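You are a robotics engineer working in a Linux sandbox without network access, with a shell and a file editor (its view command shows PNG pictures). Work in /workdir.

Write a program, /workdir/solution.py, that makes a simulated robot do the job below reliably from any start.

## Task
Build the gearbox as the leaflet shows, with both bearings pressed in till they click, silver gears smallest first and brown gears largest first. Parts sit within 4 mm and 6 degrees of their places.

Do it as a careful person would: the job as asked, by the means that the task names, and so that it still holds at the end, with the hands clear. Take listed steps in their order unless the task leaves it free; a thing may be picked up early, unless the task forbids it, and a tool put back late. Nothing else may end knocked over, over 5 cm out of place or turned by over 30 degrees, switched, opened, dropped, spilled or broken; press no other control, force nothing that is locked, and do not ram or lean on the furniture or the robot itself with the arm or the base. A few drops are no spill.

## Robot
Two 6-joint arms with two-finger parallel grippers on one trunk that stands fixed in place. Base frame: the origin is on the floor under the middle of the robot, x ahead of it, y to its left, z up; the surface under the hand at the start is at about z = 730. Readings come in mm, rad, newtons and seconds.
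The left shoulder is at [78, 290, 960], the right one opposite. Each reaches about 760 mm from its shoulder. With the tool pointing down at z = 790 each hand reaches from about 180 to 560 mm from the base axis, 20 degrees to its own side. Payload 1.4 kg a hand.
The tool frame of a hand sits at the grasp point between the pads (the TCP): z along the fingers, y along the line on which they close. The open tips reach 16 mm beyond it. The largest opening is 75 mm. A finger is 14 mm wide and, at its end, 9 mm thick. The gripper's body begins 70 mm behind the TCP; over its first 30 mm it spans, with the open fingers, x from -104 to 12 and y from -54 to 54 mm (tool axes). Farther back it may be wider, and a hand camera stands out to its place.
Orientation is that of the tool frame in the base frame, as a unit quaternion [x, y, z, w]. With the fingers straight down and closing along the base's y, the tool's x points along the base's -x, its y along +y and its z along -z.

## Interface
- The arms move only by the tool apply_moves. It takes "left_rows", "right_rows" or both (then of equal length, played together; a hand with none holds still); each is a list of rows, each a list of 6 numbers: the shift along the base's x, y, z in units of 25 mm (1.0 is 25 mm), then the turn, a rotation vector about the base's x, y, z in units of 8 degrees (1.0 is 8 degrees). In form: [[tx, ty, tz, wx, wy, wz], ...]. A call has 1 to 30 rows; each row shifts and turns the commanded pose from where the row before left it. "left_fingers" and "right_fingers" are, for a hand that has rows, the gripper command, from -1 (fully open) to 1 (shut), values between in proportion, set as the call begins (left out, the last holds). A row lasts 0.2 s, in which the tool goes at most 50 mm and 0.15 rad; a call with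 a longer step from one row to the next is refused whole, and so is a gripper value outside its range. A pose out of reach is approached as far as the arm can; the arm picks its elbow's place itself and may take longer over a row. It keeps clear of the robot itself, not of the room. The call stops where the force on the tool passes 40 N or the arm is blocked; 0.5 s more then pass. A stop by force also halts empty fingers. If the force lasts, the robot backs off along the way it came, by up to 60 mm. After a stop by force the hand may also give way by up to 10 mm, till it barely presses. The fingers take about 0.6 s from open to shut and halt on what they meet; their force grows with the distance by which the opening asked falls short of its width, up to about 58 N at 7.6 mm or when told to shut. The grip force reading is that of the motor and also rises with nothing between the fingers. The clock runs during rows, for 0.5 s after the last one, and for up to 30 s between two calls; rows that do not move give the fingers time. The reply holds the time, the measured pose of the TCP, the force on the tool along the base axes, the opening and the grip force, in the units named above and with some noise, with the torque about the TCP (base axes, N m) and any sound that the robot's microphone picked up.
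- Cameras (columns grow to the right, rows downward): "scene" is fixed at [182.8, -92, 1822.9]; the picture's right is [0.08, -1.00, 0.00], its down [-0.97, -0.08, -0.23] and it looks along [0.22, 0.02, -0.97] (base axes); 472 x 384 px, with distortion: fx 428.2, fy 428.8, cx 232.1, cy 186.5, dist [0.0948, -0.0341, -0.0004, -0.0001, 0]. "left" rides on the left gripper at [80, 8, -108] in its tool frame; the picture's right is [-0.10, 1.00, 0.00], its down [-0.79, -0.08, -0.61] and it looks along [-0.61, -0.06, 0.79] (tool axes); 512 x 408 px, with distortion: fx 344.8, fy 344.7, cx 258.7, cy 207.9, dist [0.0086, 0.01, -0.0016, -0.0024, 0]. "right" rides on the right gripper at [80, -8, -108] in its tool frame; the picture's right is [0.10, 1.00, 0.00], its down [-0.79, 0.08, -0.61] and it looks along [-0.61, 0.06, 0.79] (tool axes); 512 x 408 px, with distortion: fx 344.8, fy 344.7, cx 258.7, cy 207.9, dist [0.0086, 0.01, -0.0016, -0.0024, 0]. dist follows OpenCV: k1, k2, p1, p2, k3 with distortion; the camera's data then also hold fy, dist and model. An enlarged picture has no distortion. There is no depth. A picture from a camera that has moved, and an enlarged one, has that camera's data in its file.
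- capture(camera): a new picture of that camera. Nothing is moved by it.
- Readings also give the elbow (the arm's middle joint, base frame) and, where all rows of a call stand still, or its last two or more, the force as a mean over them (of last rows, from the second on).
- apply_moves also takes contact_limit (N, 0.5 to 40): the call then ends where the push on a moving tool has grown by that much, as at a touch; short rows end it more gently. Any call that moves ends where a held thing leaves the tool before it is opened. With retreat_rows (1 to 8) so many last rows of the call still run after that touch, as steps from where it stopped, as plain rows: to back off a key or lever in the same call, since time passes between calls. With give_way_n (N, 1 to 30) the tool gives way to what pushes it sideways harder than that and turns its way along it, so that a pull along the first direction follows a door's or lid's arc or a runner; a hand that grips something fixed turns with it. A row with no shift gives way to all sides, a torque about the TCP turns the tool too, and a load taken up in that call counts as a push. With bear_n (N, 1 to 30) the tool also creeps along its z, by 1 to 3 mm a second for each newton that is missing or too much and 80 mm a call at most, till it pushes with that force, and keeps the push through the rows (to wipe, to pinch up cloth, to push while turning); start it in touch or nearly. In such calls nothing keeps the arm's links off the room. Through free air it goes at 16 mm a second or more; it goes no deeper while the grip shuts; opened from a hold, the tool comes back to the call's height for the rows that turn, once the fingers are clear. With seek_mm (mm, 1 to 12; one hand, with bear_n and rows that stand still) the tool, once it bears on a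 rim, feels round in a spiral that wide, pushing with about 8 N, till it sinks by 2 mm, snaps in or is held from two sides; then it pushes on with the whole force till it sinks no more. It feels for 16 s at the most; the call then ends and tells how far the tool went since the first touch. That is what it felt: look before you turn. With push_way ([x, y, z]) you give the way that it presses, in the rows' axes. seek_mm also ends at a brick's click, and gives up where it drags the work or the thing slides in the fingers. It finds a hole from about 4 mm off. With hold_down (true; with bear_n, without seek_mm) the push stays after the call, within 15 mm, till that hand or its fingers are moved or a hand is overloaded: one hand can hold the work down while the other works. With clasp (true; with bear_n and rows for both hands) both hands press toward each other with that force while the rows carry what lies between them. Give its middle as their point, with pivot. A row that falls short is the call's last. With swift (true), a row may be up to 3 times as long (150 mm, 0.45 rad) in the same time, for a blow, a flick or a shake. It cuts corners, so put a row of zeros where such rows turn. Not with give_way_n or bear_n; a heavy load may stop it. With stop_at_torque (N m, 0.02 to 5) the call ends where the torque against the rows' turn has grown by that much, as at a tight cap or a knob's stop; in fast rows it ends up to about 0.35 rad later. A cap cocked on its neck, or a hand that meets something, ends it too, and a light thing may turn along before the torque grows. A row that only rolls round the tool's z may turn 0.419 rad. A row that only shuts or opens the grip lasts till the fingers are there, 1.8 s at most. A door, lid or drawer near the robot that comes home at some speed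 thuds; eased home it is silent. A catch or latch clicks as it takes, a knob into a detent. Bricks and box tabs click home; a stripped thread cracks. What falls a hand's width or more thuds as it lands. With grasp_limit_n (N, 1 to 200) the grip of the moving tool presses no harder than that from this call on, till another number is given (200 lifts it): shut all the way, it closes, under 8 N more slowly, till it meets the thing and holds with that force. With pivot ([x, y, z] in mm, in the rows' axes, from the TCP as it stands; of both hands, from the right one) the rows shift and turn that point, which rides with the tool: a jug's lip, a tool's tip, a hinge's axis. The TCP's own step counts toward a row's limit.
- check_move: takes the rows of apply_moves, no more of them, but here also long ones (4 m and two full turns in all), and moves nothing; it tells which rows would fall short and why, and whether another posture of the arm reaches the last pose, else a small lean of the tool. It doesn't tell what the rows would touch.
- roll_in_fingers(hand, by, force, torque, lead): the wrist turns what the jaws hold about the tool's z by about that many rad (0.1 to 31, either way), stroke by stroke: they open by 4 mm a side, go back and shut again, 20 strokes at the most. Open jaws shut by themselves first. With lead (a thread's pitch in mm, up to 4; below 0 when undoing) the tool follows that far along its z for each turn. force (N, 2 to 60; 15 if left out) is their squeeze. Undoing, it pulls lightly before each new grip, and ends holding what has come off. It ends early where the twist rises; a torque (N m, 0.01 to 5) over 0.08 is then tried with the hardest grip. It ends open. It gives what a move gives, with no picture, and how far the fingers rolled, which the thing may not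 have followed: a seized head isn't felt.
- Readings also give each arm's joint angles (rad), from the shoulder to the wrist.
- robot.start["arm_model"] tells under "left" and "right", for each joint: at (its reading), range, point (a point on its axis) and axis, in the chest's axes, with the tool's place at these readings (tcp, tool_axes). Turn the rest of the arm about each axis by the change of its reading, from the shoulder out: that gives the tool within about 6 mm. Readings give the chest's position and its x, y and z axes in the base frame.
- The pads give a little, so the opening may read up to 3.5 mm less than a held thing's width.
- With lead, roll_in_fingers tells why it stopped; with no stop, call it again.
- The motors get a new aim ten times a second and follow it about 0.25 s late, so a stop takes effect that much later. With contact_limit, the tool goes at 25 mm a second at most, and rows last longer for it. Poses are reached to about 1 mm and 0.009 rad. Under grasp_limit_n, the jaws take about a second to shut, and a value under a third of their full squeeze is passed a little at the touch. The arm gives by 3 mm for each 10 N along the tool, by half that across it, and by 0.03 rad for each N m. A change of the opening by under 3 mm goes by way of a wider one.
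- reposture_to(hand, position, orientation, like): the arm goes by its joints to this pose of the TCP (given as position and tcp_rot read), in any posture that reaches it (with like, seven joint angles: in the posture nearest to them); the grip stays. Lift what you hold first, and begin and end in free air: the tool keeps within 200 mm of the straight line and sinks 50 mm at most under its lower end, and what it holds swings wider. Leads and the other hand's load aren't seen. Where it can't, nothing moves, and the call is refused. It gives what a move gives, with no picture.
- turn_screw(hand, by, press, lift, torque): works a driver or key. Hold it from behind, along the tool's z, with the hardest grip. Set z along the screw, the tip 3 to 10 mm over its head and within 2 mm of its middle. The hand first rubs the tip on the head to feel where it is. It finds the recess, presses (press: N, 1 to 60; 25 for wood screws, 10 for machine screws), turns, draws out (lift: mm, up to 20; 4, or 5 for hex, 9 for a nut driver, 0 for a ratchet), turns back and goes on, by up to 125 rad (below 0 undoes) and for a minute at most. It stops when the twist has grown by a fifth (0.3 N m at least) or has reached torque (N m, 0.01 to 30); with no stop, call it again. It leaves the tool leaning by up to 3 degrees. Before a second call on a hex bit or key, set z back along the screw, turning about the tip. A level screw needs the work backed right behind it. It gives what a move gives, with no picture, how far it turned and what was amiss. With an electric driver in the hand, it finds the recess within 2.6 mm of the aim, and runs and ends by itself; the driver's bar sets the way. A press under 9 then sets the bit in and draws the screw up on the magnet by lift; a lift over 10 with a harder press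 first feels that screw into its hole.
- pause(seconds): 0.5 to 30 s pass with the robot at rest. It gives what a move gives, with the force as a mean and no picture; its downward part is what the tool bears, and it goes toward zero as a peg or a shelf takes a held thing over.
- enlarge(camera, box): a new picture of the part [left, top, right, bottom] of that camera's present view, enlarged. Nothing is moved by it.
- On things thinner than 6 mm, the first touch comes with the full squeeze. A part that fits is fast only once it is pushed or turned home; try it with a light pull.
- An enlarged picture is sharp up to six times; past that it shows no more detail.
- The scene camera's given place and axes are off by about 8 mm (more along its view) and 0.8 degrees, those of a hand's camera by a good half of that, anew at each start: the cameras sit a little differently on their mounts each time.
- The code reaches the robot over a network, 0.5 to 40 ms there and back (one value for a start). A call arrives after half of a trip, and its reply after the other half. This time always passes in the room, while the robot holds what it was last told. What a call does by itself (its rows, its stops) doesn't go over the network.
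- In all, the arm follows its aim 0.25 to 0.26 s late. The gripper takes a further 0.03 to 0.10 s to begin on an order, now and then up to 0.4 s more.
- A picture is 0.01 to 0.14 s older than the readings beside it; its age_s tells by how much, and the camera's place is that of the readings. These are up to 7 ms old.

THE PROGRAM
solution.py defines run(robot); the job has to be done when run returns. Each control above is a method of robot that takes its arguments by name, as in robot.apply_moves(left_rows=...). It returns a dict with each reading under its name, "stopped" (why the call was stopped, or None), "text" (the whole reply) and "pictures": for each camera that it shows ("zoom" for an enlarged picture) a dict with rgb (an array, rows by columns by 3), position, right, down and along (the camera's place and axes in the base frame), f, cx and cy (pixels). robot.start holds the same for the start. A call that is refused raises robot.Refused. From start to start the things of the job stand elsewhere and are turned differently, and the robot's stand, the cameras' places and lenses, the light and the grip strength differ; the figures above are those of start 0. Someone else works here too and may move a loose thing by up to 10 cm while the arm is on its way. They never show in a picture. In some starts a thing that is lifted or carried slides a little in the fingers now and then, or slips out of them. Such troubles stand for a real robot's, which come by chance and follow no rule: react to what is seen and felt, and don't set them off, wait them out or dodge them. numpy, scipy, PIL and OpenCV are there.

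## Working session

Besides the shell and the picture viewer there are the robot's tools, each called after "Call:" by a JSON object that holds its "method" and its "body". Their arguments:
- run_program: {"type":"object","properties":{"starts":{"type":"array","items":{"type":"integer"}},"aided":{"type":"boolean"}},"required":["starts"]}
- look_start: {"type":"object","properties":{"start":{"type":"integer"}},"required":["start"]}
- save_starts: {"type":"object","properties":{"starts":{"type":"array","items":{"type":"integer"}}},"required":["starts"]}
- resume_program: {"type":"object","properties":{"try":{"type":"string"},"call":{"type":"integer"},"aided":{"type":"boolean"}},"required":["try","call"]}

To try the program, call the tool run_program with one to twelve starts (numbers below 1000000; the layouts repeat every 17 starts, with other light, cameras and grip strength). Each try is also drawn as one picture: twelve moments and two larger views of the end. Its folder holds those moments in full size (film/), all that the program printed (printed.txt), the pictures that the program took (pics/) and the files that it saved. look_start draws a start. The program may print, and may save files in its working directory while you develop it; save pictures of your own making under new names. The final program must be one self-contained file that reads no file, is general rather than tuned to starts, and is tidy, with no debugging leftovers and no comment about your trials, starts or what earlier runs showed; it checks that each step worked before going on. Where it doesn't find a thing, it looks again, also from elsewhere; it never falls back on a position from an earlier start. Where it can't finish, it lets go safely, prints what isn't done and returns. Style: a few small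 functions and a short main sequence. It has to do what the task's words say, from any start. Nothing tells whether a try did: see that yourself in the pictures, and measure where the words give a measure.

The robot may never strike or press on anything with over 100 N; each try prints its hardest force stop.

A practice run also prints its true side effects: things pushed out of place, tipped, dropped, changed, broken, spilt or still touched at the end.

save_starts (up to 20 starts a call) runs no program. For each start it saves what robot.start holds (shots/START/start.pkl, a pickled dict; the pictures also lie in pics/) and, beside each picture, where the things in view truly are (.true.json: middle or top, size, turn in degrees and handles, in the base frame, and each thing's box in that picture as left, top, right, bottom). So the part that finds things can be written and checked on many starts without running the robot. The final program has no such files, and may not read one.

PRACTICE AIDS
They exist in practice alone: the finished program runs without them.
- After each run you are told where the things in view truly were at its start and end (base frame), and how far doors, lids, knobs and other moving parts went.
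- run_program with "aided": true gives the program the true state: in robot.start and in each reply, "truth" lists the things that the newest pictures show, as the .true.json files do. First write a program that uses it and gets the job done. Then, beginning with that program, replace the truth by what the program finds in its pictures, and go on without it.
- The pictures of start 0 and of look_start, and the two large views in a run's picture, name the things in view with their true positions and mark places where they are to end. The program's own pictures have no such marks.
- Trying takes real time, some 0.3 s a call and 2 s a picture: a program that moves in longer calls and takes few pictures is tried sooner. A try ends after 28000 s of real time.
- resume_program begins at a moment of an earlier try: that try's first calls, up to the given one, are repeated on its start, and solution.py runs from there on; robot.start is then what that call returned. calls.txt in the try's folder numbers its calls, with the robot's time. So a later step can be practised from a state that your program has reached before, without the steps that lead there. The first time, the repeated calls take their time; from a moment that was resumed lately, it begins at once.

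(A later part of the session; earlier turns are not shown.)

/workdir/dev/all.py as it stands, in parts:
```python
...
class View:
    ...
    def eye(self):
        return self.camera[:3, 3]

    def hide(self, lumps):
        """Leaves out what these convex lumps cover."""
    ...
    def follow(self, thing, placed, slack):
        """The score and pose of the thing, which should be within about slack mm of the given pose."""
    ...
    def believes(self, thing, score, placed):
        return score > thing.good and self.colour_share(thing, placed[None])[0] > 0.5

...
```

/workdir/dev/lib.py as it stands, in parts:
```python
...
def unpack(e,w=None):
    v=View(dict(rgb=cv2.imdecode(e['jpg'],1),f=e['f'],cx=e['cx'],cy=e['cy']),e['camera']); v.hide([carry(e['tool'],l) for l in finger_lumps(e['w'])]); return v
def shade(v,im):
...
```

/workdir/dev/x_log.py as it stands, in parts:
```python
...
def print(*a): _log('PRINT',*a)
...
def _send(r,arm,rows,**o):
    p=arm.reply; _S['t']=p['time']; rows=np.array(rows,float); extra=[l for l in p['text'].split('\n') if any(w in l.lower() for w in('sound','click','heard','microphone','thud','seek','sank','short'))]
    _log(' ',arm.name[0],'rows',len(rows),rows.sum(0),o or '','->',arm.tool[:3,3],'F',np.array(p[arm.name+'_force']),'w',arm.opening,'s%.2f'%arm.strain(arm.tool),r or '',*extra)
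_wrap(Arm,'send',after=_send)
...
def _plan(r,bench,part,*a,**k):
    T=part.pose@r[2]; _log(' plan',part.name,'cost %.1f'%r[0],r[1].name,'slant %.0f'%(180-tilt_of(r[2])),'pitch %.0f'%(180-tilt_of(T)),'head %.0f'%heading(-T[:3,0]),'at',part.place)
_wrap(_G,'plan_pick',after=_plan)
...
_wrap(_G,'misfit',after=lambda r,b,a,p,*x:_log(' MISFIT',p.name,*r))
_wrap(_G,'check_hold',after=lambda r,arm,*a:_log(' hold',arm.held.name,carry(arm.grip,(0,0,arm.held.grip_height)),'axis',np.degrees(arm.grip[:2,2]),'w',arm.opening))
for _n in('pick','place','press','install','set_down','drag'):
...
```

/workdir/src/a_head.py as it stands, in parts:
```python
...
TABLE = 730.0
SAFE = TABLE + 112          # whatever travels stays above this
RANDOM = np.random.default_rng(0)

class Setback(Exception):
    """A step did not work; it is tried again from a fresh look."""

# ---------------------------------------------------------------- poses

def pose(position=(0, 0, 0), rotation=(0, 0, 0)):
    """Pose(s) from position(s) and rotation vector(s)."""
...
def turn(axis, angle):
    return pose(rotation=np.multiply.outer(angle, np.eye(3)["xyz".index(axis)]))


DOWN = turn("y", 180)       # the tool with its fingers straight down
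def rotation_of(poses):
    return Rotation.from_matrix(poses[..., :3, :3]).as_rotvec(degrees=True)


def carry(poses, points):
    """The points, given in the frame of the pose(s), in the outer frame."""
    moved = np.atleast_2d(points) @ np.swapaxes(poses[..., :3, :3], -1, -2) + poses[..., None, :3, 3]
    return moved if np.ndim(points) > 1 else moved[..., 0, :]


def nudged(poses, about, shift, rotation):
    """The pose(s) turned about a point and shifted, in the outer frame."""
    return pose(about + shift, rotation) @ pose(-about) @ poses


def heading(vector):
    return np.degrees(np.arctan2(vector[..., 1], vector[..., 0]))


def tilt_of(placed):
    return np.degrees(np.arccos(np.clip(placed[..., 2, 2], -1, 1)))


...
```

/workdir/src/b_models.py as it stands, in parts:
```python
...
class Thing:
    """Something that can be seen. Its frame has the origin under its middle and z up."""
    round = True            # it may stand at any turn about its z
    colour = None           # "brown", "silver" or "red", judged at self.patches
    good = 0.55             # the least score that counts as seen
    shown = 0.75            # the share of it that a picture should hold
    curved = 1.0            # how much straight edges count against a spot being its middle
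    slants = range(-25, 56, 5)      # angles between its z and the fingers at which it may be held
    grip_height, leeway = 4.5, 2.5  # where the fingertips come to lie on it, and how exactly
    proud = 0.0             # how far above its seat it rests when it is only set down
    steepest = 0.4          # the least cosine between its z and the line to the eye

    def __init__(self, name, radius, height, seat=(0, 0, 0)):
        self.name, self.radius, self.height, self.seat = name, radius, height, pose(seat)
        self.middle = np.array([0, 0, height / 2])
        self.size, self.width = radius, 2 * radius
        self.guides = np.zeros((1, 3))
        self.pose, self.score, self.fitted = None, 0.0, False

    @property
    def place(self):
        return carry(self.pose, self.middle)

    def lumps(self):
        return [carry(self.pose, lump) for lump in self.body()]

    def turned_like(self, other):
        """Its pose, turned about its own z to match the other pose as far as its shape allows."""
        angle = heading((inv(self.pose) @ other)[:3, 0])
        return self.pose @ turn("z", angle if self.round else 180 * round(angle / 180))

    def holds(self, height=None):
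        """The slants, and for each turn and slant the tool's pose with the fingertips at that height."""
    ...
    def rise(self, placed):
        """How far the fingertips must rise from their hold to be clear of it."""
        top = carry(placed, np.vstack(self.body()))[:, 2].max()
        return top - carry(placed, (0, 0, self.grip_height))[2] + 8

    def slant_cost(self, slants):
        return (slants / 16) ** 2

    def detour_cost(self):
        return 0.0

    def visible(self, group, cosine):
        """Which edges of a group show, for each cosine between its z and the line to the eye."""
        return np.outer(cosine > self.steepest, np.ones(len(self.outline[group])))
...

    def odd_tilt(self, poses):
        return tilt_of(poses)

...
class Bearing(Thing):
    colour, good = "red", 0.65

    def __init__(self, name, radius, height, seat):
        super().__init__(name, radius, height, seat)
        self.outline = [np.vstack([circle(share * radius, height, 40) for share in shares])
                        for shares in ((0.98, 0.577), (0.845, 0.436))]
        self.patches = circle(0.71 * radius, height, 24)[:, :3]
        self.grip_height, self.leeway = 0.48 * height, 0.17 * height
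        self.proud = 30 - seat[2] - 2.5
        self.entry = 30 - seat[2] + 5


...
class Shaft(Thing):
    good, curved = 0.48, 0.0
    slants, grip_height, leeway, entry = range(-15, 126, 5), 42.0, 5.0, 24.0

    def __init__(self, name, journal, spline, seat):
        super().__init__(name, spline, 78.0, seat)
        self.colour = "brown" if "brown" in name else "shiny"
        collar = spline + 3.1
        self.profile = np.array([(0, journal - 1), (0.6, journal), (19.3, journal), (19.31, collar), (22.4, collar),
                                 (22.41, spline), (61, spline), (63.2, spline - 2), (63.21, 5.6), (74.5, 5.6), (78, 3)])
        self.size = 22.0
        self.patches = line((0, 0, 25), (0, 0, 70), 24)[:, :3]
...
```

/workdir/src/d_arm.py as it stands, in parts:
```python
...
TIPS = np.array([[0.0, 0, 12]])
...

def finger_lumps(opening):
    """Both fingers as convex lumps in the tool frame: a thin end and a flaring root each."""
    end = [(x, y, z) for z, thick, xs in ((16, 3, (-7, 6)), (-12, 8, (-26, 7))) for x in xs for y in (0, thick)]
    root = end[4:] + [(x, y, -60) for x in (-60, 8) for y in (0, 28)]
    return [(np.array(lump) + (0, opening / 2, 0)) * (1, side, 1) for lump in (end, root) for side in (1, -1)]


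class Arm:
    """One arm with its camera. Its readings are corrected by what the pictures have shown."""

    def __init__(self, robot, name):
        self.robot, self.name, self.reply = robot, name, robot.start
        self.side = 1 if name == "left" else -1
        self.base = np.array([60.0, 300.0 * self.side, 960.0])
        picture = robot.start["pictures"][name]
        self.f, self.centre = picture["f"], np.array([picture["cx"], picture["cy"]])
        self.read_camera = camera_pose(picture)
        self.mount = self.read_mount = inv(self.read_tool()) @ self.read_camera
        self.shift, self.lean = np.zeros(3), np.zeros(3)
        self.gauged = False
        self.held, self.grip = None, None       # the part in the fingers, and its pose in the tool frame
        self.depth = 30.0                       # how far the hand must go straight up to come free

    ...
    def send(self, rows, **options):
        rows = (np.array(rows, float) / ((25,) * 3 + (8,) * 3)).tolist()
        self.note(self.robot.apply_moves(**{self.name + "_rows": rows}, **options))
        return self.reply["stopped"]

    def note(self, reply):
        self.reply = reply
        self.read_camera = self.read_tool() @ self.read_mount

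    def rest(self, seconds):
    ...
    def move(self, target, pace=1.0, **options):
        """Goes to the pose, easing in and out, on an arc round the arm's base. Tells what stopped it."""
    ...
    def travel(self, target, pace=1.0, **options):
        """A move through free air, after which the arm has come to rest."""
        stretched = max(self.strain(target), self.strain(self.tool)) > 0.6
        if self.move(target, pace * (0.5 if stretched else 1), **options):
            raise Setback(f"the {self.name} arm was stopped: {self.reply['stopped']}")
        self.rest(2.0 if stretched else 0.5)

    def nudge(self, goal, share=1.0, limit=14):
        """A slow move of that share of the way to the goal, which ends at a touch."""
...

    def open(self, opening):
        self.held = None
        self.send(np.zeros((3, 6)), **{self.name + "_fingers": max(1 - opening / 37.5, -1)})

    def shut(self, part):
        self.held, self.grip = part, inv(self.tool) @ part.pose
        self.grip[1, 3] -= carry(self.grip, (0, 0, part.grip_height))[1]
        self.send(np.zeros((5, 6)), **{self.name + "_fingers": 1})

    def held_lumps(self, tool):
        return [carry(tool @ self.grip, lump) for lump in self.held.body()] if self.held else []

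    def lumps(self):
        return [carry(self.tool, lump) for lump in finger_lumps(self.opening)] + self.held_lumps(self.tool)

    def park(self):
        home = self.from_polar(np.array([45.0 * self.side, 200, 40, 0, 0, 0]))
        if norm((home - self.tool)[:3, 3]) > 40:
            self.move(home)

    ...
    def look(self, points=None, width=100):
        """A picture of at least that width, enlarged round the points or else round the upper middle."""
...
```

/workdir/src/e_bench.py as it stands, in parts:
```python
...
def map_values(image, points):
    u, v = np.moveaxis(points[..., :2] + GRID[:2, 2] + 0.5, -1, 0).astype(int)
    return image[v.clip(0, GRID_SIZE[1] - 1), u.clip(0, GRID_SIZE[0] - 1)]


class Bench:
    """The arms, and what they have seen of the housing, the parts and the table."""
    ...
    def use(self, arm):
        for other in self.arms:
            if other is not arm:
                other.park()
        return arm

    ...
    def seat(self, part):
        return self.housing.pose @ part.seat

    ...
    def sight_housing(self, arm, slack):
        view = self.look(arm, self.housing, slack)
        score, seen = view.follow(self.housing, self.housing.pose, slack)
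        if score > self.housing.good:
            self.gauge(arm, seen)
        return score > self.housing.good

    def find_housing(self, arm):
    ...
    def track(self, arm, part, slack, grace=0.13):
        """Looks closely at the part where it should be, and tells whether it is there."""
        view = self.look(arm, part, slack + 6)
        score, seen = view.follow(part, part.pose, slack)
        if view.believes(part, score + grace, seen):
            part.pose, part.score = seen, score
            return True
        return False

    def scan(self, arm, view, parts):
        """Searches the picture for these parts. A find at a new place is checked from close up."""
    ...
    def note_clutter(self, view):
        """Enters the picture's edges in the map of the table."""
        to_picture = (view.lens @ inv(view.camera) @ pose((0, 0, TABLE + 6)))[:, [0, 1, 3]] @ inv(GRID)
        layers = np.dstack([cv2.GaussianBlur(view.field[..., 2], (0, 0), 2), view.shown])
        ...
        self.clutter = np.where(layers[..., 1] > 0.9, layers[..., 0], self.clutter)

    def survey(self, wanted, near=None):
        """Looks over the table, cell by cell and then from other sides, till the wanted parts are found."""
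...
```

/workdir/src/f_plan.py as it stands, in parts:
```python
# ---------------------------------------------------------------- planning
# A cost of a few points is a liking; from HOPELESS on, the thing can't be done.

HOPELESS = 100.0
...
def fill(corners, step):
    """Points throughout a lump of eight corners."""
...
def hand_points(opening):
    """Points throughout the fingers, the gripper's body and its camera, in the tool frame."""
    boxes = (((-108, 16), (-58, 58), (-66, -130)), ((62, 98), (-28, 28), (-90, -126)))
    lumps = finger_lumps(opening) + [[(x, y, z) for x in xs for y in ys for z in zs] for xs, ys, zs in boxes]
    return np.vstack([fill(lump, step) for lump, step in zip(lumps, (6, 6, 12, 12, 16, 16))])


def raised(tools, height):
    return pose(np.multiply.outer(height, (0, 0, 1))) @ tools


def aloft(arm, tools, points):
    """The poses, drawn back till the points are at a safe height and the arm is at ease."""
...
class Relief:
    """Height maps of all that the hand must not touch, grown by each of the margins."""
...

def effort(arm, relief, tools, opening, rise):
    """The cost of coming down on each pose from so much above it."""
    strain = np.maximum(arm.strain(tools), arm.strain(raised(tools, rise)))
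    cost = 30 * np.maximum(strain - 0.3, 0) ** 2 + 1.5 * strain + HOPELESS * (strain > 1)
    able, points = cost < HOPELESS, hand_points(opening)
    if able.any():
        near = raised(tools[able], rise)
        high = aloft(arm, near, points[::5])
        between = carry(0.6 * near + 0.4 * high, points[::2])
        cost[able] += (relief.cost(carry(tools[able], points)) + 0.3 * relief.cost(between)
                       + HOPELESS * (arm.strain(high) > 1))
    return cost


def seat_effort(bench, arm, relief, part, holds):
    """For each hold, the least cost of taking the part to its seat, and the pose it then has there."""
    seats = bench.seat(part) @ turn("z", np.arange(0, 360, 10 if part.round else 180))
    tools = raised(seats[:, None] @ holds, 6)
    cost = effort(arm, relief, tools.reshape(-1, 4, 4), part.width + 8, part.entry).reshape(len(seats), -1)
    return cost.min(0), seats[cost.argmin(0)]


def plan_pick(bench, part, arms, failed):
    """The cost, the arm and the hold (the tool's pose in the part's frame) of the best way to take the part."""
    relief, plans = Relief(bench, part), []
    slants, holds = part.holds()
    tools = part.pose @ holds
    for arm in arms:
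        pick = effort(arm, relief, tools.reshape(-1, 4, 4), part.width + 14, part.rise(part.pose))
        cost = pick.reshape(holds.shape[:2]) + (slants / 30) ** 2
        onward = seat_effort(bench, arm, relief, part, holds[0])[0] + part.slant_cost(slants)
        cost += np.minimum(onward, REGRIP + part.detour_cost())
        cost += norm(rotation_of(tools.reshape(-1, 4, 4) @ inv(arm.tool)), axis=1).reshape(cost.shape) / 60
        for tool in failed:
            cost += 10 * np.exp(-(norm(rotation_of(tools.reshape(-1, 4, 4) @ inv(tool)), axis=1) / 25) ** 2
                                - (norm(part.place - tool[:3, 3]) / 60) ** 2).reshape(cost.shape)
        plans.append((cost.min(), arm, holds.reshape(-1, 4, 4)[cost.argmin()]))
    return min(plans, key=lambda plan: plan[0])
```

View /workdir/dev/t.png

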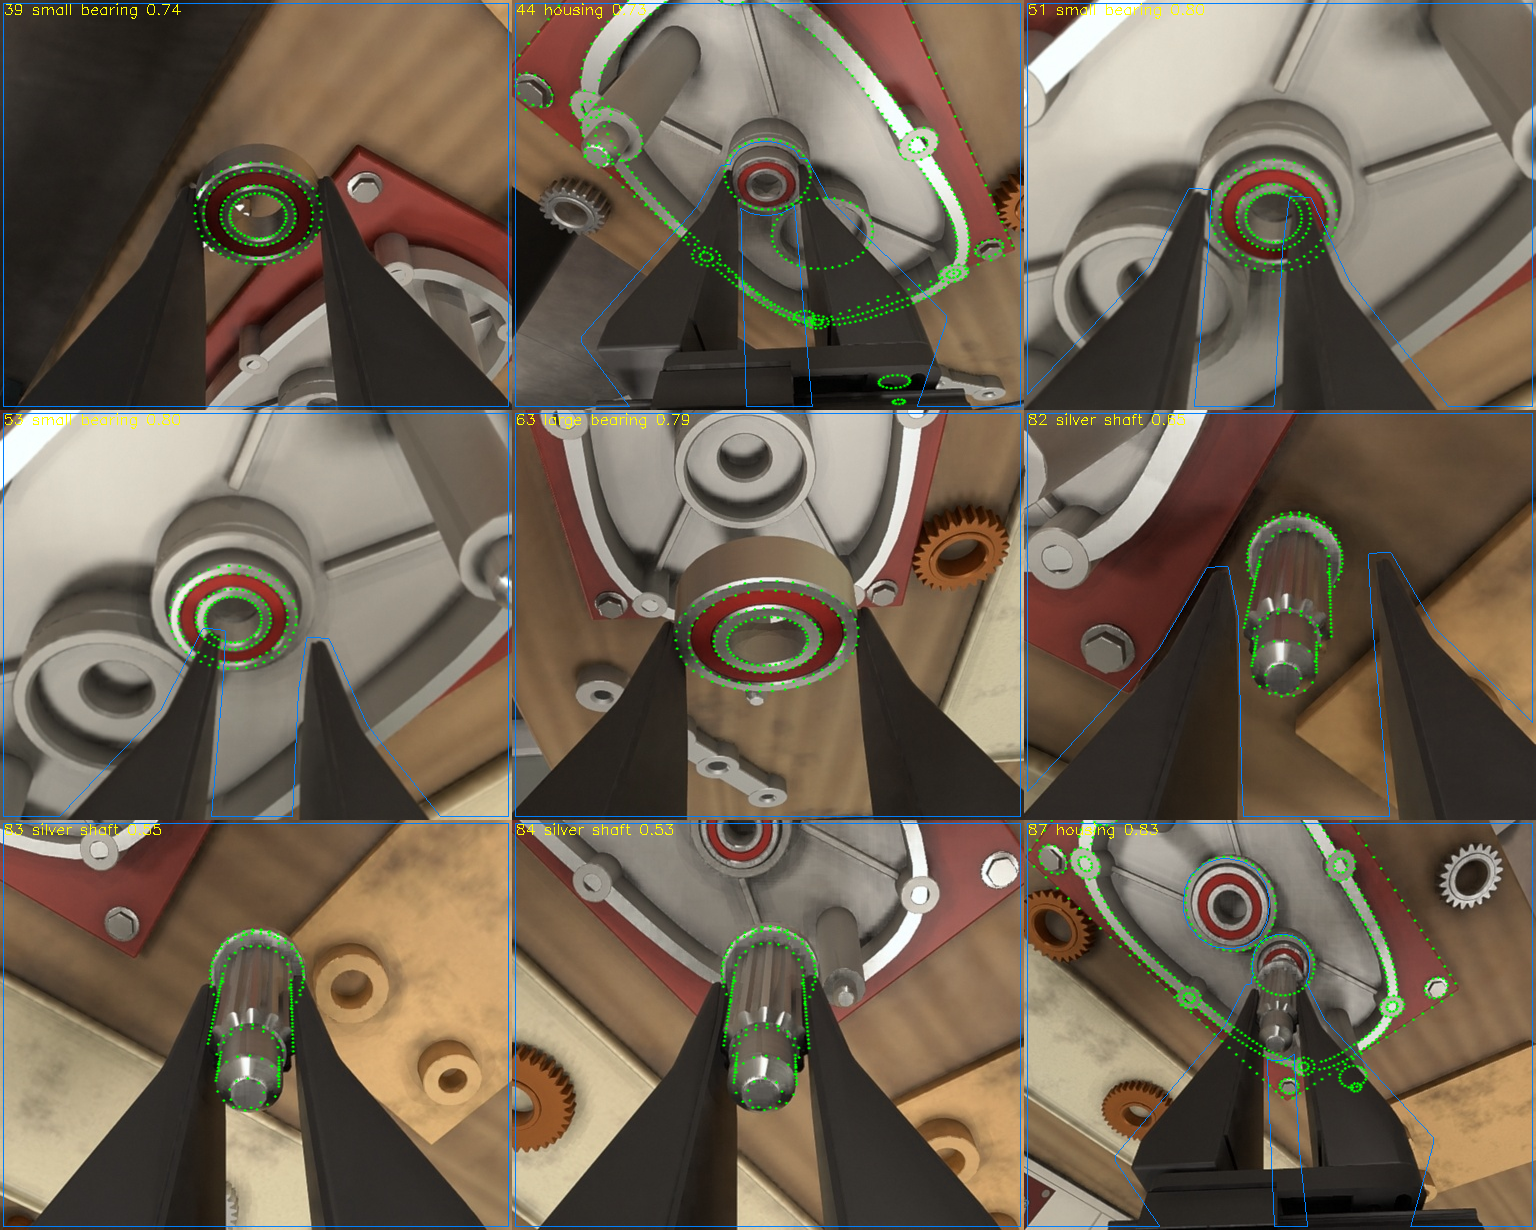

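```bash
cd /workdir/src && python3 - <<'E'
s=open('b_models.py').read()
s=s.replace('''    def detour_cost(self):
        return 0.0

''','''    def steadied(self, seen, like):
        """The seen pose with the other pose's z, if the two differ by less than a picture can tell."""
        axis = np.degrees(np.cross(seen[:3, 2], like[:3, 2]))
        close = seen[:3, 2] @ like[:3, 2] > np.cos(np.radians(self.doubt))
        return nudged(seen, carry(seen, (0, 0, self.height)), 0, axis) if close else seen

    def laid(self, placed):
        """How it would rest on the origin if it were set down from this pose."""
        return np.eye(4)

''')
s=s.replace('''    proud = 0.0  ''','''    doubt = 2.5             # the tilt that a picture can't be sure of
    proud = 0.0  ''')
s=s.replace('''    colour, good = "red", 0.65
''','''    colour, good, doubt = "red", 0.65, 6.5
''')
s=s.replace('''    slants, grip_height, leeway, entry = range(-15, 126, 5), 42.0, 5.0, 24.0
''','''    slants = np.r_[-120:-70:10, 5:66:5, 70:130:10]
    grip_height, leeway, entry, doubt = 42.0, 5.0, 24.0, 0.0
''')
s=s.replace('''    def odd_tilt(self, poses):
        return np.minimum''','''    def slant_cost(self, slants):
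        return np.where(abs(slants - 33) < 35, np.minimum(((slants - 20) / 8) ** 2, abs(slants) / 12 + 1), HOPELESS)

    def laid(self, placed):
        return np.eye(4) if tilt_of(placed) < 45 else pose((-39, 0, self.radius + 2.5)) @ turn("y", 94)

    def odd_tilt(self, poses):
        return np.minimum''')
s=s.replace('''    def turned_like(self, other):
        """Its pose, turned about its own z to match the other pose as far as its shape allows."""
        angle = heading((inv(self.pose) @ other)[:3, 0])
        return self.pose @ turn("z", angle if self.round else 180 * round(angle / 180))
''','''    def turned_like(self, placed, other):
        """The pose, turned about its own z to match the other pose as far as the shape allows."""
        angle = heading((inv(placed) @ other)[:3, 0])
        return placed @ turn("z", angle if self.round else 180 * round(angle / 180))
''')
open('b_models.py','w').write(s)

s=open('a_head.py').read().replace("RANDOM =","HOPELESS = 100.0            # in planning, a cost of a few points is a liking; this much is a bar\nRANDOM ="); open('a_head.py','w').write(s)

s=open('d_arm.py').read()
a=s.index("def finger_lumps"); b=s.index("class Arm")
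s=s[:a]+'''def hand_lumps(opening):
    """The fingers' thin ends, their flaring roots, the body and the camera, as lumps in the tool frame."""
    end = [(x, y, z) for z, thick, xs in ((16, 3, (-7, 6)), (-12, 8, (-26, 7))) for x in xs for y in (0, thick)]
    root = end[4:] + [(x, y, -60) for x in (-60, 8) for y in (0, 28)]
    boxes = (((-108, 16), (-58, 58), (-66, -130)), ((62, 98), (-28, 28), (-90, -126)))
    return ([(np.array(lump) + (0, opening / 2, 0)) * (1, side, 1) for lump in (end, root) for side in (1, -1)]
            + [np.array([(x, y, z) for x in xs for y in ys for z in zs], float) for xs, ys, zs in boxes])


'''+s[b:]
s=s.replace('''        return [carry(self.tool, lump) for lump in finger_lumps(self.opening)] + self.held_lumps(self.tool)''','''        *fingers, body, _ = hand_lumps(self.opening)
        return [carry(self.tool, lump) for lump in fingers + [body[::2]]] + self.held_lumps(self.tool)''')
s=s.replace('''        self.reply = reply
        self.read_camera''','''        self.reply = reply
        self.clicked |= "snap" in reply["text"] or "click" in reply["text"]
        self.read_camera''').replace("        self.gauged = False\n","        self.gauged = self.clicked = False\n")
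s=s.replace('''    def open(self, opening):''','''    def bear_down(self, force, **options):
        self.send(np.zeros((10, 6)), bear_n=force, push_way=[0, 0, -1], **options)

    def open(self, opening):''')
open('d_arm.py','w').write(s)

s=open('e_bench.py').read()
s=s.replace("            part.pose, part.score = seen, score\n","            part.pose, part.score = part.steadied(seen, np.eye(4)), score\n")
open('e_bench.py','w').write(s)

s=open('f_plan.py').read()
a=s.index("# A cost of"); b=s.index("MARGINS")
s=s[:a]+"\n"+s[b:]
a=s.index("    boxes = ((("); b=s.index("def raised")
s=s[:a]+'''    return np.vstack([fill(lump, step) for lump, step in zip(hand_lumps(opening), (6, 6, 12, 12, 16, 16))])


'''+s[b:]
s=s[:s.index("def plan_pick")]+'''def plan_pick(bench, part, arms, tried, detour):
    """The cost, the arm and the hold (the tool's pose in the part's frame) of the best way to take the part.
    A hold in which it can't well go to its seat costs the detour of setting it down and taking it anew."""
    relief, plans = Relief(bench, part), []
    slants, holds = part.holds()
    tools = part.pose @ holds
    for arm in arms:
        onward = seat_effort(bench, arm, relief, part, holds[0])[0] + part.slant_cost(slants)
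        cost = (effort(arm, relief, tools, part.width + 14, part.rise(part.pose)) + np.minimum(onward, detour)
                + angle_between(tools, arm.tool) / 60 + tilt_of(tools @ DOWN) / 30)
        for tool in tried:
            cost += 10 * np.exp(-(angle_between(tools, tool) / 25) ** 2 - (norm(part.place - tool[:3, 3]) / 60) ** 2)
        plans.append((cost.min(), arm, holds.reshape(-1, 4, 4)[cost.argmin()]))
    return min(plans, key=lambda plan: plan[0])


def plan_spot(bench, arm, part, laid):
    """The best free place at which to set the held part down, to be taken again from there."""
    relief, body = Relief(bench, part), np.vstack(part.body())
    spots = bench.housing.pose[:3, 3] + [(x, y, 0) for x in range(-80, 240, 16) for y in range(-320, 340, 16)]
    room = cv2.distanceTransform(((bench.clutter < 0.3) & (relief.maps[0] <= TABLE)).astype(np.uint8), cv2.DIST_L2, 5)
    places = (pose(spots[map_values(room, spots) > 18])[:, None] @ turn("z", np.arange(0, 360, 20)) @ laid)
    places = places.reshape(-1, 4, 4)
    cost = np.maximum(28 - map_values(room, carry(places, body[::3])).min(1), 0) ** 2 / 25
    slants, holds = part.holds()
    above_table = carry(laid @ holds[::3], hand_points(part.width + 14)[::3])[..., 2].min(-1) > 0
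    ways = []
    for taker in bench.arms:
        onward = seat_effort(bench, taker, relief, part, holds[0])[0] + part.slant_cost(slants) + HOPELESS * ~above_table
        for best in np.argsort(onward, axis=None)[:8]:
            again = places @ holds[::3].reshape(-1, 4, 4)[best]
            ways.append(onward.flat[best] + strain_cost(taker, again, 30))
    spins = turn("z", np.arange(0, 360, 30) if part.round else np.array([0, 180]))
    grips = [spin @ inv(arm.grip) for spin in spins]
    grips = [grip for grip in grips if (laid @ grip)[2, 2] < min((laid @ other)[2, 2] for other in grips) + 0.1]
    tools = (places[:, None] @ np.array(grips)).reshape(-1, 4, 4)
    cost = np.repeat(cost + np.min(ways, axis=0), len(grips))
    shortlist = np.argsort(cost + strain_cost(arm, tools, 30) + RANDOM.random(len(cost)))[:400]
    cost = cost[shortlist] + effort(arm, relief, raised(tools[shortlist], 3), part.width + 14, 30)
    return tools[shortlist[cost.argmin()]] @ arm.grip
'''
a=s.index("def effort"); b=s.index("    able, points")
s=s[:a]+'''def strain_cost(arm, tools, rise):
    strain = np.maximum(arm.strain(tools), arm.strain(raised(tools, rise)))
    return 30 * np.maximum(strain - 0.3, 0) ** 2 + 1.5 * strain + HOPELESS * (strain > 1)


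def effort(arm, relief, tools, opening, rise):
    """The cost of coming down on each pose from so much above it."""
    cost = strain_cost(arm, tools, rise)
'''+s[b:]
s=s.replace("effort(arm, relief, tools.reshape(-1, 4, 4), part.width + 8, part.entry).reshape(len(seats), -1)","effort(arm, relief, tools, part.width + 8, part.entry)")
s=s.replace('''    spins = turn("z", np.arange(0, 360, 30) if part.round else np.array([0, 180]))
    grips = [spin @ inv(arm.grip) for spin in spins]
    grips = [grip for grip in grips if (laid @ grip)[2, 2] < min((laid @ other)[2, 2] for other in grips) + 0.1]
    tools = (places[:, None] @ np.array(grips)).reshape(-1, 4, 4)
    cost = np.repeat(cost + np.min(ways, axis=0), len(grips))
''','''    grips = turn("z", np.arange(0, 360, 5)) @ inv(arm.grip)
    tools = places @ (grips[(laid @ grips)[:, 2, 2].argmin()] if part.round else grips[0])
    cost += np.min(ways, axis=0)
''')
open('f_plan.py','w').write(s)

s=open('a_head.py').read()
s=s.replace('''    return Rotation.from_matrix(poses[..., :3, :3]).as_rotvec(degrees=True)
''','''    matrices = poses[..., :3, :3]
    return Rotation.from_matrix(matrices.reshape(-1, 3, 3)).as_rotvec(degrees=True).reshape(matrices.shape[:-1])


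def angle_between(poses, other):
    return norm(rotation_of(poses @ inv(other)), axis=-1)
''')
open('a_head.py','w').write(s)
E
cat > g_skills.py <<'E'
# ---------------------------------------------------------------- handling a part

def steer(arm, aim, points, tolerance, tries=5):
    """Looks and moves in turn till these points of the tool are over those of the pose that aim gives.
    The joints stick, so small errors of height and angle are let be. Tells how far off it ends."""
    for done in range(tries + 1):
        goal = aim()
        shifts, angle = carry(goal, points) - carry(arm.tool, points), angle_between(goal, arm.tool)
        spare = np.clip(shifts[:, 2].mean(), -3, 2)
        off = max(norm(shifts[:, :2], axis=1).max(), abs(shifts[:, 2].mean()) - 3.5, angle / 1.8)
        if off < tolerance * (1 + 0.15 * done) or done == tries:
            return off
        arm.nudge(raised(goal, -spare), 1.0 if off > 5 else 0.8)


def load_points(arm, opening):
    return np.vstack([hand_points(opening)] + arm.held_lumps(np.eye(4)))


def rise_clear(arm):
    """Goes straight up till the hand is free, then back to a safe height."""
    points = load_points(arm, arm.opening)
    lack = SAFE - carry(arm.tool, points)[:, 2].min()
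    if lack > 8:
        arm.move(raised(arm.tool, min(arm.depth + 6, lack)), 0.3)
        arm.travel(aloft(arm, arm.tool, points), 0.6)


def come_over(bench, arm, goal, rise):
    """Travels to the safe height over the goal."""
    bench.use(arm).travel(aloft(arm, raised(goal, rise), load_points(arm, arm.opening)), 0.6 if arm.held else 1.0)
    arm.depth = rise


def look_over(bench, arm, part):
    """Brings the map up to date round the part, which may have been moved."""
    gauged = norm(part.place - bench.housing.place) < 190 and bench.sight_housing(arm, 15)
    if not bench.track(arm, part, 18):
        raise Lost(part)
    if not gauged:
        lift = TABLE - np.vstack(part.lumps())[:, 2].min()
        arm.shift[2] += lift
        part.pose = raised(part.pose, lift)
    view = bench.look(arm, part, 90)
    view.hide(arm.lumps() + part.lumps())
    bench.scan(arm, view, [other for other in bench.parts if other is not part and not other.fitted])
    bench.note_clutter(view)


def reach_for(bench, arm, part, like, hold, rise):
    """Steers the open fingers down to their hold on the part."""
    def aim(height, slack=5):
        if not bench.track(arm, part, slack):
            raise Lost(part)
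        return raised(part.turned_like(part.pose, like) @ hold, height)

    arm.nudge(aim(rise + 3, 10))
    if steer(arm, lambda: aim(rise), TIPS, 2.0) > 5:
        raise Setback(f"the hand did not get over the {part.name}")
    miss = (part.turned_like(part.pose, like) @ hold - arm.tool)[:3, 3]
    for _ in range(4):
        arm.nudge(pose(miss) @ arm.tool)
        miss = (aim(0) - arm.tool)[:3, 3]
        if abs(miss[2]) < part.leeway and norm(miss[:2]) < 3:
            return
        miss *= 0.8
    raise Setback(f"the fingers did not get down round the {part.name}")


def pick(bench, part, tried, detour):
    """Takes the part and lifts it. Gives the arm that holds it."""
    _, arm, hold = plan_pick(bench, part, bench.arms, tried, detour)
    come_over(bench, arm, part.pose @ hold, part.rise(part.pose))
    arm.open(part.width + 14)
    look_over(bench, arm, part)
    cost, _, hold = plan_pick(bench, part, [arm], tried, detour)
    tried.append(part.pose @ hold)
    if cost > HOPELESS:
        raise Setback(f"there is no way to take the {part.name}")
    come_over(bench, arm, part.pose @ hold, part.rise(part.pose))
    reach_for(bench, arm, part, part.pose, hold, arm.depth)
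    arm.shut(part)
    rise_clear(arm)
    check_hold(arm)
    return arm


def check_hold(arm):
    """Finds how the part sits in the fingers."""
    part = arm.held
    if arm.opening < 0.4 * part.width:
        raise Lost(part)
    view = arm.look(np.vstack(arm.held_lumps(arm.tool)), 200)
    view.hide([])
    for slack in (4, 15):
        expected = arm.tool @ arm.grip
        score, seen = view.follow(part, expected, slack)
        if view.believes(part, score + 0.13, seen):
            arm.grip = inv(arm.tool) @ part.steadied(seen, expected)
            return
    raise Setback(f"can't tell how the {part.name} sits in the fingers")


def place(bench, arm, part, seat):
    """Takes the held part to its seat, lowers it till it rests there and lets go."""
    like = seat @ inv(arm.grip)

    def aim(height, slack=4):
        if not bench.sight_housing(arm, slack):
            raise Setback("lost sight of the housing")
        return raised(part.turned_like(bench.seat(part), like @ arm.grip) @ inv(arm.grip), height)

    come_over(bench, arm, like, part.entry)
    arm.nudge(aim(part.entry + 8, 15))
    for _ in range(3):
        check_hold(arm)
        steer(arm, lambda: aim(part.entry), carry(arm.grip, part.guides), 1.0, 6)
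        arm.nudge(raised(arm.tool, -part.entry - 6), limit=15)
        height = (arm.tool - aim(0))[2, 3]
        if height > part.proud + 2:
            arm.bear_down(15, seek_mm=4)
            height = (arm.tool - aim(0))[2, 3]
        if height < part.proud + 2:
            arm.open(part.width + 8)
            return rise_clear(arm)
        arm.move(raised(arm.tool, part.entry + 8 - height), 0.2)
    raise Setback(f"the {part.name} did not go in")


def set_down(bench, arm, laid):
    """Puts the held part on a free spot of the table."""
    part = arm.held
    goal = plan_spot(bench, arm, part, laid) @ inv(arm.grip)
    come_over(bench, arm, goal, 30)
    bench.sight_housing(arm, 15)
    arm.nudge(raised(goal, 25))
    arm.nudge(raised(goal, -15), limit=8)
    arm.depth = part.rise(laid)
    arm.open(part.width + 14)
    rise_clear(arm)


def misfit(bench, arm, part):
    """Looks how the part lies: its shift from its seat, and its tilt."""
    if not bench.sight_housing(arm, 8):
        raise Setback("lost sight of the housing")
    if not bench.track(arm, part, 8):
        raise Lost(part)
    return part.place - carry(bench.seat(part), part.middle), tilt_of(part.pose)


def press(bench, arm, part):
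    """Pushes a bearing home with both fingertips, till it clicks."""
    opening = 1.3 * part.radius
    tools = bench.seat(part) @ part.holds(part.height)[1].reshape(-1, 4, 4)
    cost = effort(arm, Relief(bench, part), tools, opening, 10) + (tilt_of(tools @ DOWN) / 10) ** 2
    hold = inv(bench.seat(part)) @ tools[np.argmin(cost + angle_between(tools, arm.tool) / 30)]

    def aim(slack=4):
        if not bench.sight_housing(arm, slack):
            raise Setback("lost sight of the housing")
        return raised(bench.seat(part) @ hold, 10)

    come_over(bench, arm, bench.seat(part) @ hold, 10)
    arm.open(opening)
    arm.nudge(aim(10))
    steer(arm, aim, TIPS, 1.5)
    arm.nudge(raised(arm.tool, -22), limit=12)
    if not arm.clicked:
        arm.bear_down(30)
    rise_clear(arm)


def recover(bench, part, laid):
    """Brings the arms to a safe height and sets down what they still hold."""
    for arm in bench.arms:
        if arm.held and arm.opening < 0.4 * part.width:
            arm.open(part.width + 14)
        rise_clear(arm)
        if arm.held:
            set_down(bench, arm, laid)


def install(bench, part):
    """Brings the part to its seat and sees that it sits. Tells whether it does."""
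    tried, detour, near = [], 14.0, None
    for _ in range(7):
        laid = np.eye(4)
        try:
            if part.pose is None:
                bench.survey([part], near)
            if part.pose is None:
                return False
            arm = pick(bench, part, tried, detour)
            laid, arm.clicked = part.laid(part.pose), False
            cost, seats = seat_effort(bench, arm, Relief(bench, part), part, inv(arm.grip)[None])
            if cost[0] + part.slant_cost(arm.slant) > detour + 5:
                set_down(bench, arm, laid)
                detour = min(2 * detour, 60)
                continue
            place(bench, arm, part, seats[0])
            shift, tilt = misfit(bench, arm, part)
            if isinstance(part, Bearing):
                press(bench, arm, part)
                shift, tilt = misfit(bench, arm, part)
            part.fitted = norm(shift) < 3 and tilt < 4.5
            if part.fitted:
                return True
        except Setback as setback:
            print(f"Trying again: {setback}.")
            recover(bench, part, laid)
            if isinstance(setback, Lost):
                near, part.pose = part.place, None
    return False


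def run(robot):
    bench = Bench(robot)
    for arm in bench.arms:
        bench.find_housing(arm)
    bench.survey(bench.parts)
    for part in bench.parts:
        if not install(bench, part):
            break
    for arm in bench.arms:
        arm.park()
E
python3 - <<'E'
s=open('a_head.py').read()
s=s.replace('''

# ---------------------------------------------------------------- poses''','''

class Lost(Setback):
    def __init__(self, part):
        super().__init__(f"the {part.name} is not where it should be")


# ---------------------------------------------------------------- poses''',1)
open('a_head.py','w').write(s)
s=open('d_arm.py').read()
s=s.replace('''    def open(self, opening):
        self.held = None
''','''    def open(self, opening):
        if self.held:
            self.held.pose, self.held = self.tool @ self.grip, None
''').replace('''    @property
    def tool(self):''','''    @property
    def slant(self):
        return np.degrees(np.arctan2(-self.grip[0, 2], -self.grip[2, 2]))

    @property
    def tool(self):''')
open('d_arm.py','w').write(s)
s=open('../dev/lib.py').read().replace("finger_lumps(e['w'])","hand_lumps(e['w'])[:4]"); open('../dev/lib.py','w').write(s)
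s=open('../dev/x_log.py').read()
s=s.replace("'slant %.0f'%(180-tilt_of(r[2]))","'slant %.0f'%np.degrees(np.arctan2(-r[2][2,0],-r[2][2,2]))").replace("'axis',np.degrees(arm.grip[:2,2]),","'slant %.1f side %.1f'%(arm.slant,np.degrees(arm.grip[1,2])),")
s=s.replace("r or '',*extra)","('STOP '+r.split(': ',1)[-1][:32]) if r else '',*extra)")
s=s.replace("if any(w in l.lower() for w in('sound','click','heard','microphone','thud','seek','sank','short'))]","if not l.startswith(('time','left','right','chest','stopped','picture')) and ':' in l or 'seek' in l]")
open('../dev/x_log.py','w').write(s)
E
cd ../dev; python3 - <<'E'
from lib import *
g=inv(Thing('a',1,1).holds()[1][0,-1]); print(np.degrees(np.arctan2(-g[0,2],-g[2,2])))
E
python3 mk.py x_log.py
```

```text
55.000000000000014
1267 lines
```

Call:
{"method": "run_program", "body": {"starts": [13,0]}}

```text
start 13: the program ran to its end; ended at 748 s after 506 calls; force stops 0; side effects: none; picture: runs/017_start13/film.png
truly, at the start (base frame, mm): silver gear shaft middle [433.0, 76.0, 769.0], turned 151.0 degrees; small silver gear middle [315.0, 0.0, 736.0], turned -7.0 degrees; medium silver gear middle [718.0, -234.0, 736.0], turned -99.0 degrees; large silver gear middle [604.0, 148.0, 740.0], turned -20.0 degrees; brown gear shaft middle [675.0, 78.0, 769.0], turned -100.0 degrees; large brown gear middle [596.0, -10.0, 740.0], turned -52.0 degrees; medium brown gear middle [647.0, 267.0, 736.0], turned -106.0 degrees; small brown gear middle [520.0, -136.0, 736.0], turned 86.0 degrees; shaft bridge middle [389.0, -289.0, 736.0], turned 125.0 degrees; small red-sealed bearing middle [291.0, 87.0, 734.0], turned -126.0 degrees; large red-sealed bearing middle [350.0, 209.0, 744.0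], turned -104.0 degrees; shaft block middle [417.0, 182.0, 742.0], turned -100.0 degrees; long gear tray middle [596.0, -55.0, 735.0], turned -90.0 degrees; black spring cap middle [490.0, 410.0, 739.0], turned -90.0 degrees
truly, at the end (base frame, mm): silver gear shaft middle [425.0, -33.0, 782.0], turned 138.0 degrees; small silver gear middle [315.0, 0.0, 736.0], turned -7.0 degrees; medium silver gear middle [718.0, -234.0, 736.0], turned -99.0 degrees; large silver gear middle [605.0, 149.0, 740.0], turned -19.0 degrees; brown gear shaft middle [425.0, -76.0, 782.0], turned -123.0 degrees; large brown gear middle [597.0, -10.0, 740.0], turned -52.0 degrees; medium brown gear middle [647.0, 267.0, 736.0], turned -106.0 degrees; small brown gear middle [520.0, -136.0, 736.0], turned 86.0 degrees; shaft bridge middle [389.0, -289.0, 736.0], turned 125.0 degrees; small red-sealed bearing middle [425.0, -33.0, 760.0], turned 175.0 degrees; large red-sealed bearing middle [425.0, -76.0, 758.0], turned -92.0 degrees; cork clutch disc middle [418.0, -485.0, 744.0], turned -90.0 degrees; cork clutch disc middle [418.0, -629.0, 744.0], turned -76.0 degrees; black spring cap middle [490.0, 410.0, 739.0], turned -90.0 degrees; ribbed drain board middle [490.0, -557.0, 736.0], turned -90.0 degrees; shaft block middle [417.0, 182.0, 742.0], turned -100.0 degrees

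start 0: the program ran to its end; ended at 1149 s after 762 calls; force stops 0; side effects: none; picture: runs/017_start0/film.png
truly, at the start (base frame, mm): silver gear shaft middle [324.0, 161.0, 777.0], turned -79.0 degrees; small silver gear middle [271.0, -85.0, 736.0], turned -106.0 degrees; medium silver gear middle [510.0, -319.0, 736.0], turned 180.0 degrees; large silver gear middle [555.0, -241.0, 740.0], turned -61.0 degrees; brown gear shaft middle [272.0, 164.0, 769.0], turned -168.0 degrees; large brown gear middle [554.0, 60.0, 740.0], turned -5.0 degrees; medium brown gear middle [606.0, 319.0, 736.0], turned -103.0 degrees; small brown gear middle [338.0, -251.0, 736.0], turned -164.0 degrees; shaft bridge middle [420.0, -231.0, 736.0], turned -89.0 degrees; small red-sealed bearing middle [633.0, 134.0, 734.0], turned -151.0 degrees; large red-sealed bearing middle [538.0, 134.0, 740.0], turned 179.0 degrees; cork clutch disc middle [368.0, -435.0, 744.0], turned -90.0 degrees; shaft block middle [376.0, 202.0, 742.0], turned -91.0 degrees; cork clutch disc middle [368.0, -579.0, 744.0], turned -76.0 degrees; ribbed drain board middle [440.0, -507.0, 736.0], turned -90.0 degrees; cork clutch disc middle [512.0, -435.0, 744.0], turned -62.0 degrees
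truly, at the end (base frame, mm): silver gear shaft middle [375.0, 17.0, 782.0], turned -124.0 degrees; small silver gear middle [271.0, -85.0, 736.0], turned -106.0 degrees; medium silver gear middle [510.0, -319.0, 736.0], turned 180.0 degrees; large silver gear middle [555.0, -241.0, 740.0], turned -61.0 degrees; brown gear shaft middle [375.0, -26.0, 782.0], turned -56.0 degrees; large brown gear middle [374.0, -26.0, 773.0], turned -61.0 degrees; medium brown gear middle [606.0, 319.0, 736.0], turned -103.0 degrees; small brown gear middle [338.0, -251.0, 736.0], turned -164.0 degrees; shaft bridge middle [420.0, -231.0, 736.0], turned -89.0 degrees; small red-sealed bearing middle [375.0, 17.0, 760.0], turned -110.0 degrees; large red-sealed bearing middle [375.0, -26.0, 758.0], turned 11.0 degrees; yellow bump stop middle [340.0, 480.0, 741.0], turned -90.0 degrees; cork clutch disc middle [368.0, -435.0, 744.0], turned -90.0 degrees; cork clutch disc middle [368.0, -579.0, 744.0], turned -76.0 degrees; black spring cap middle [440.0, 460.0, 739.0], turned -90.0 degrees; ribbed drain board middle [440.0, -507.0, 736.0], turned -90.0 degrees
```

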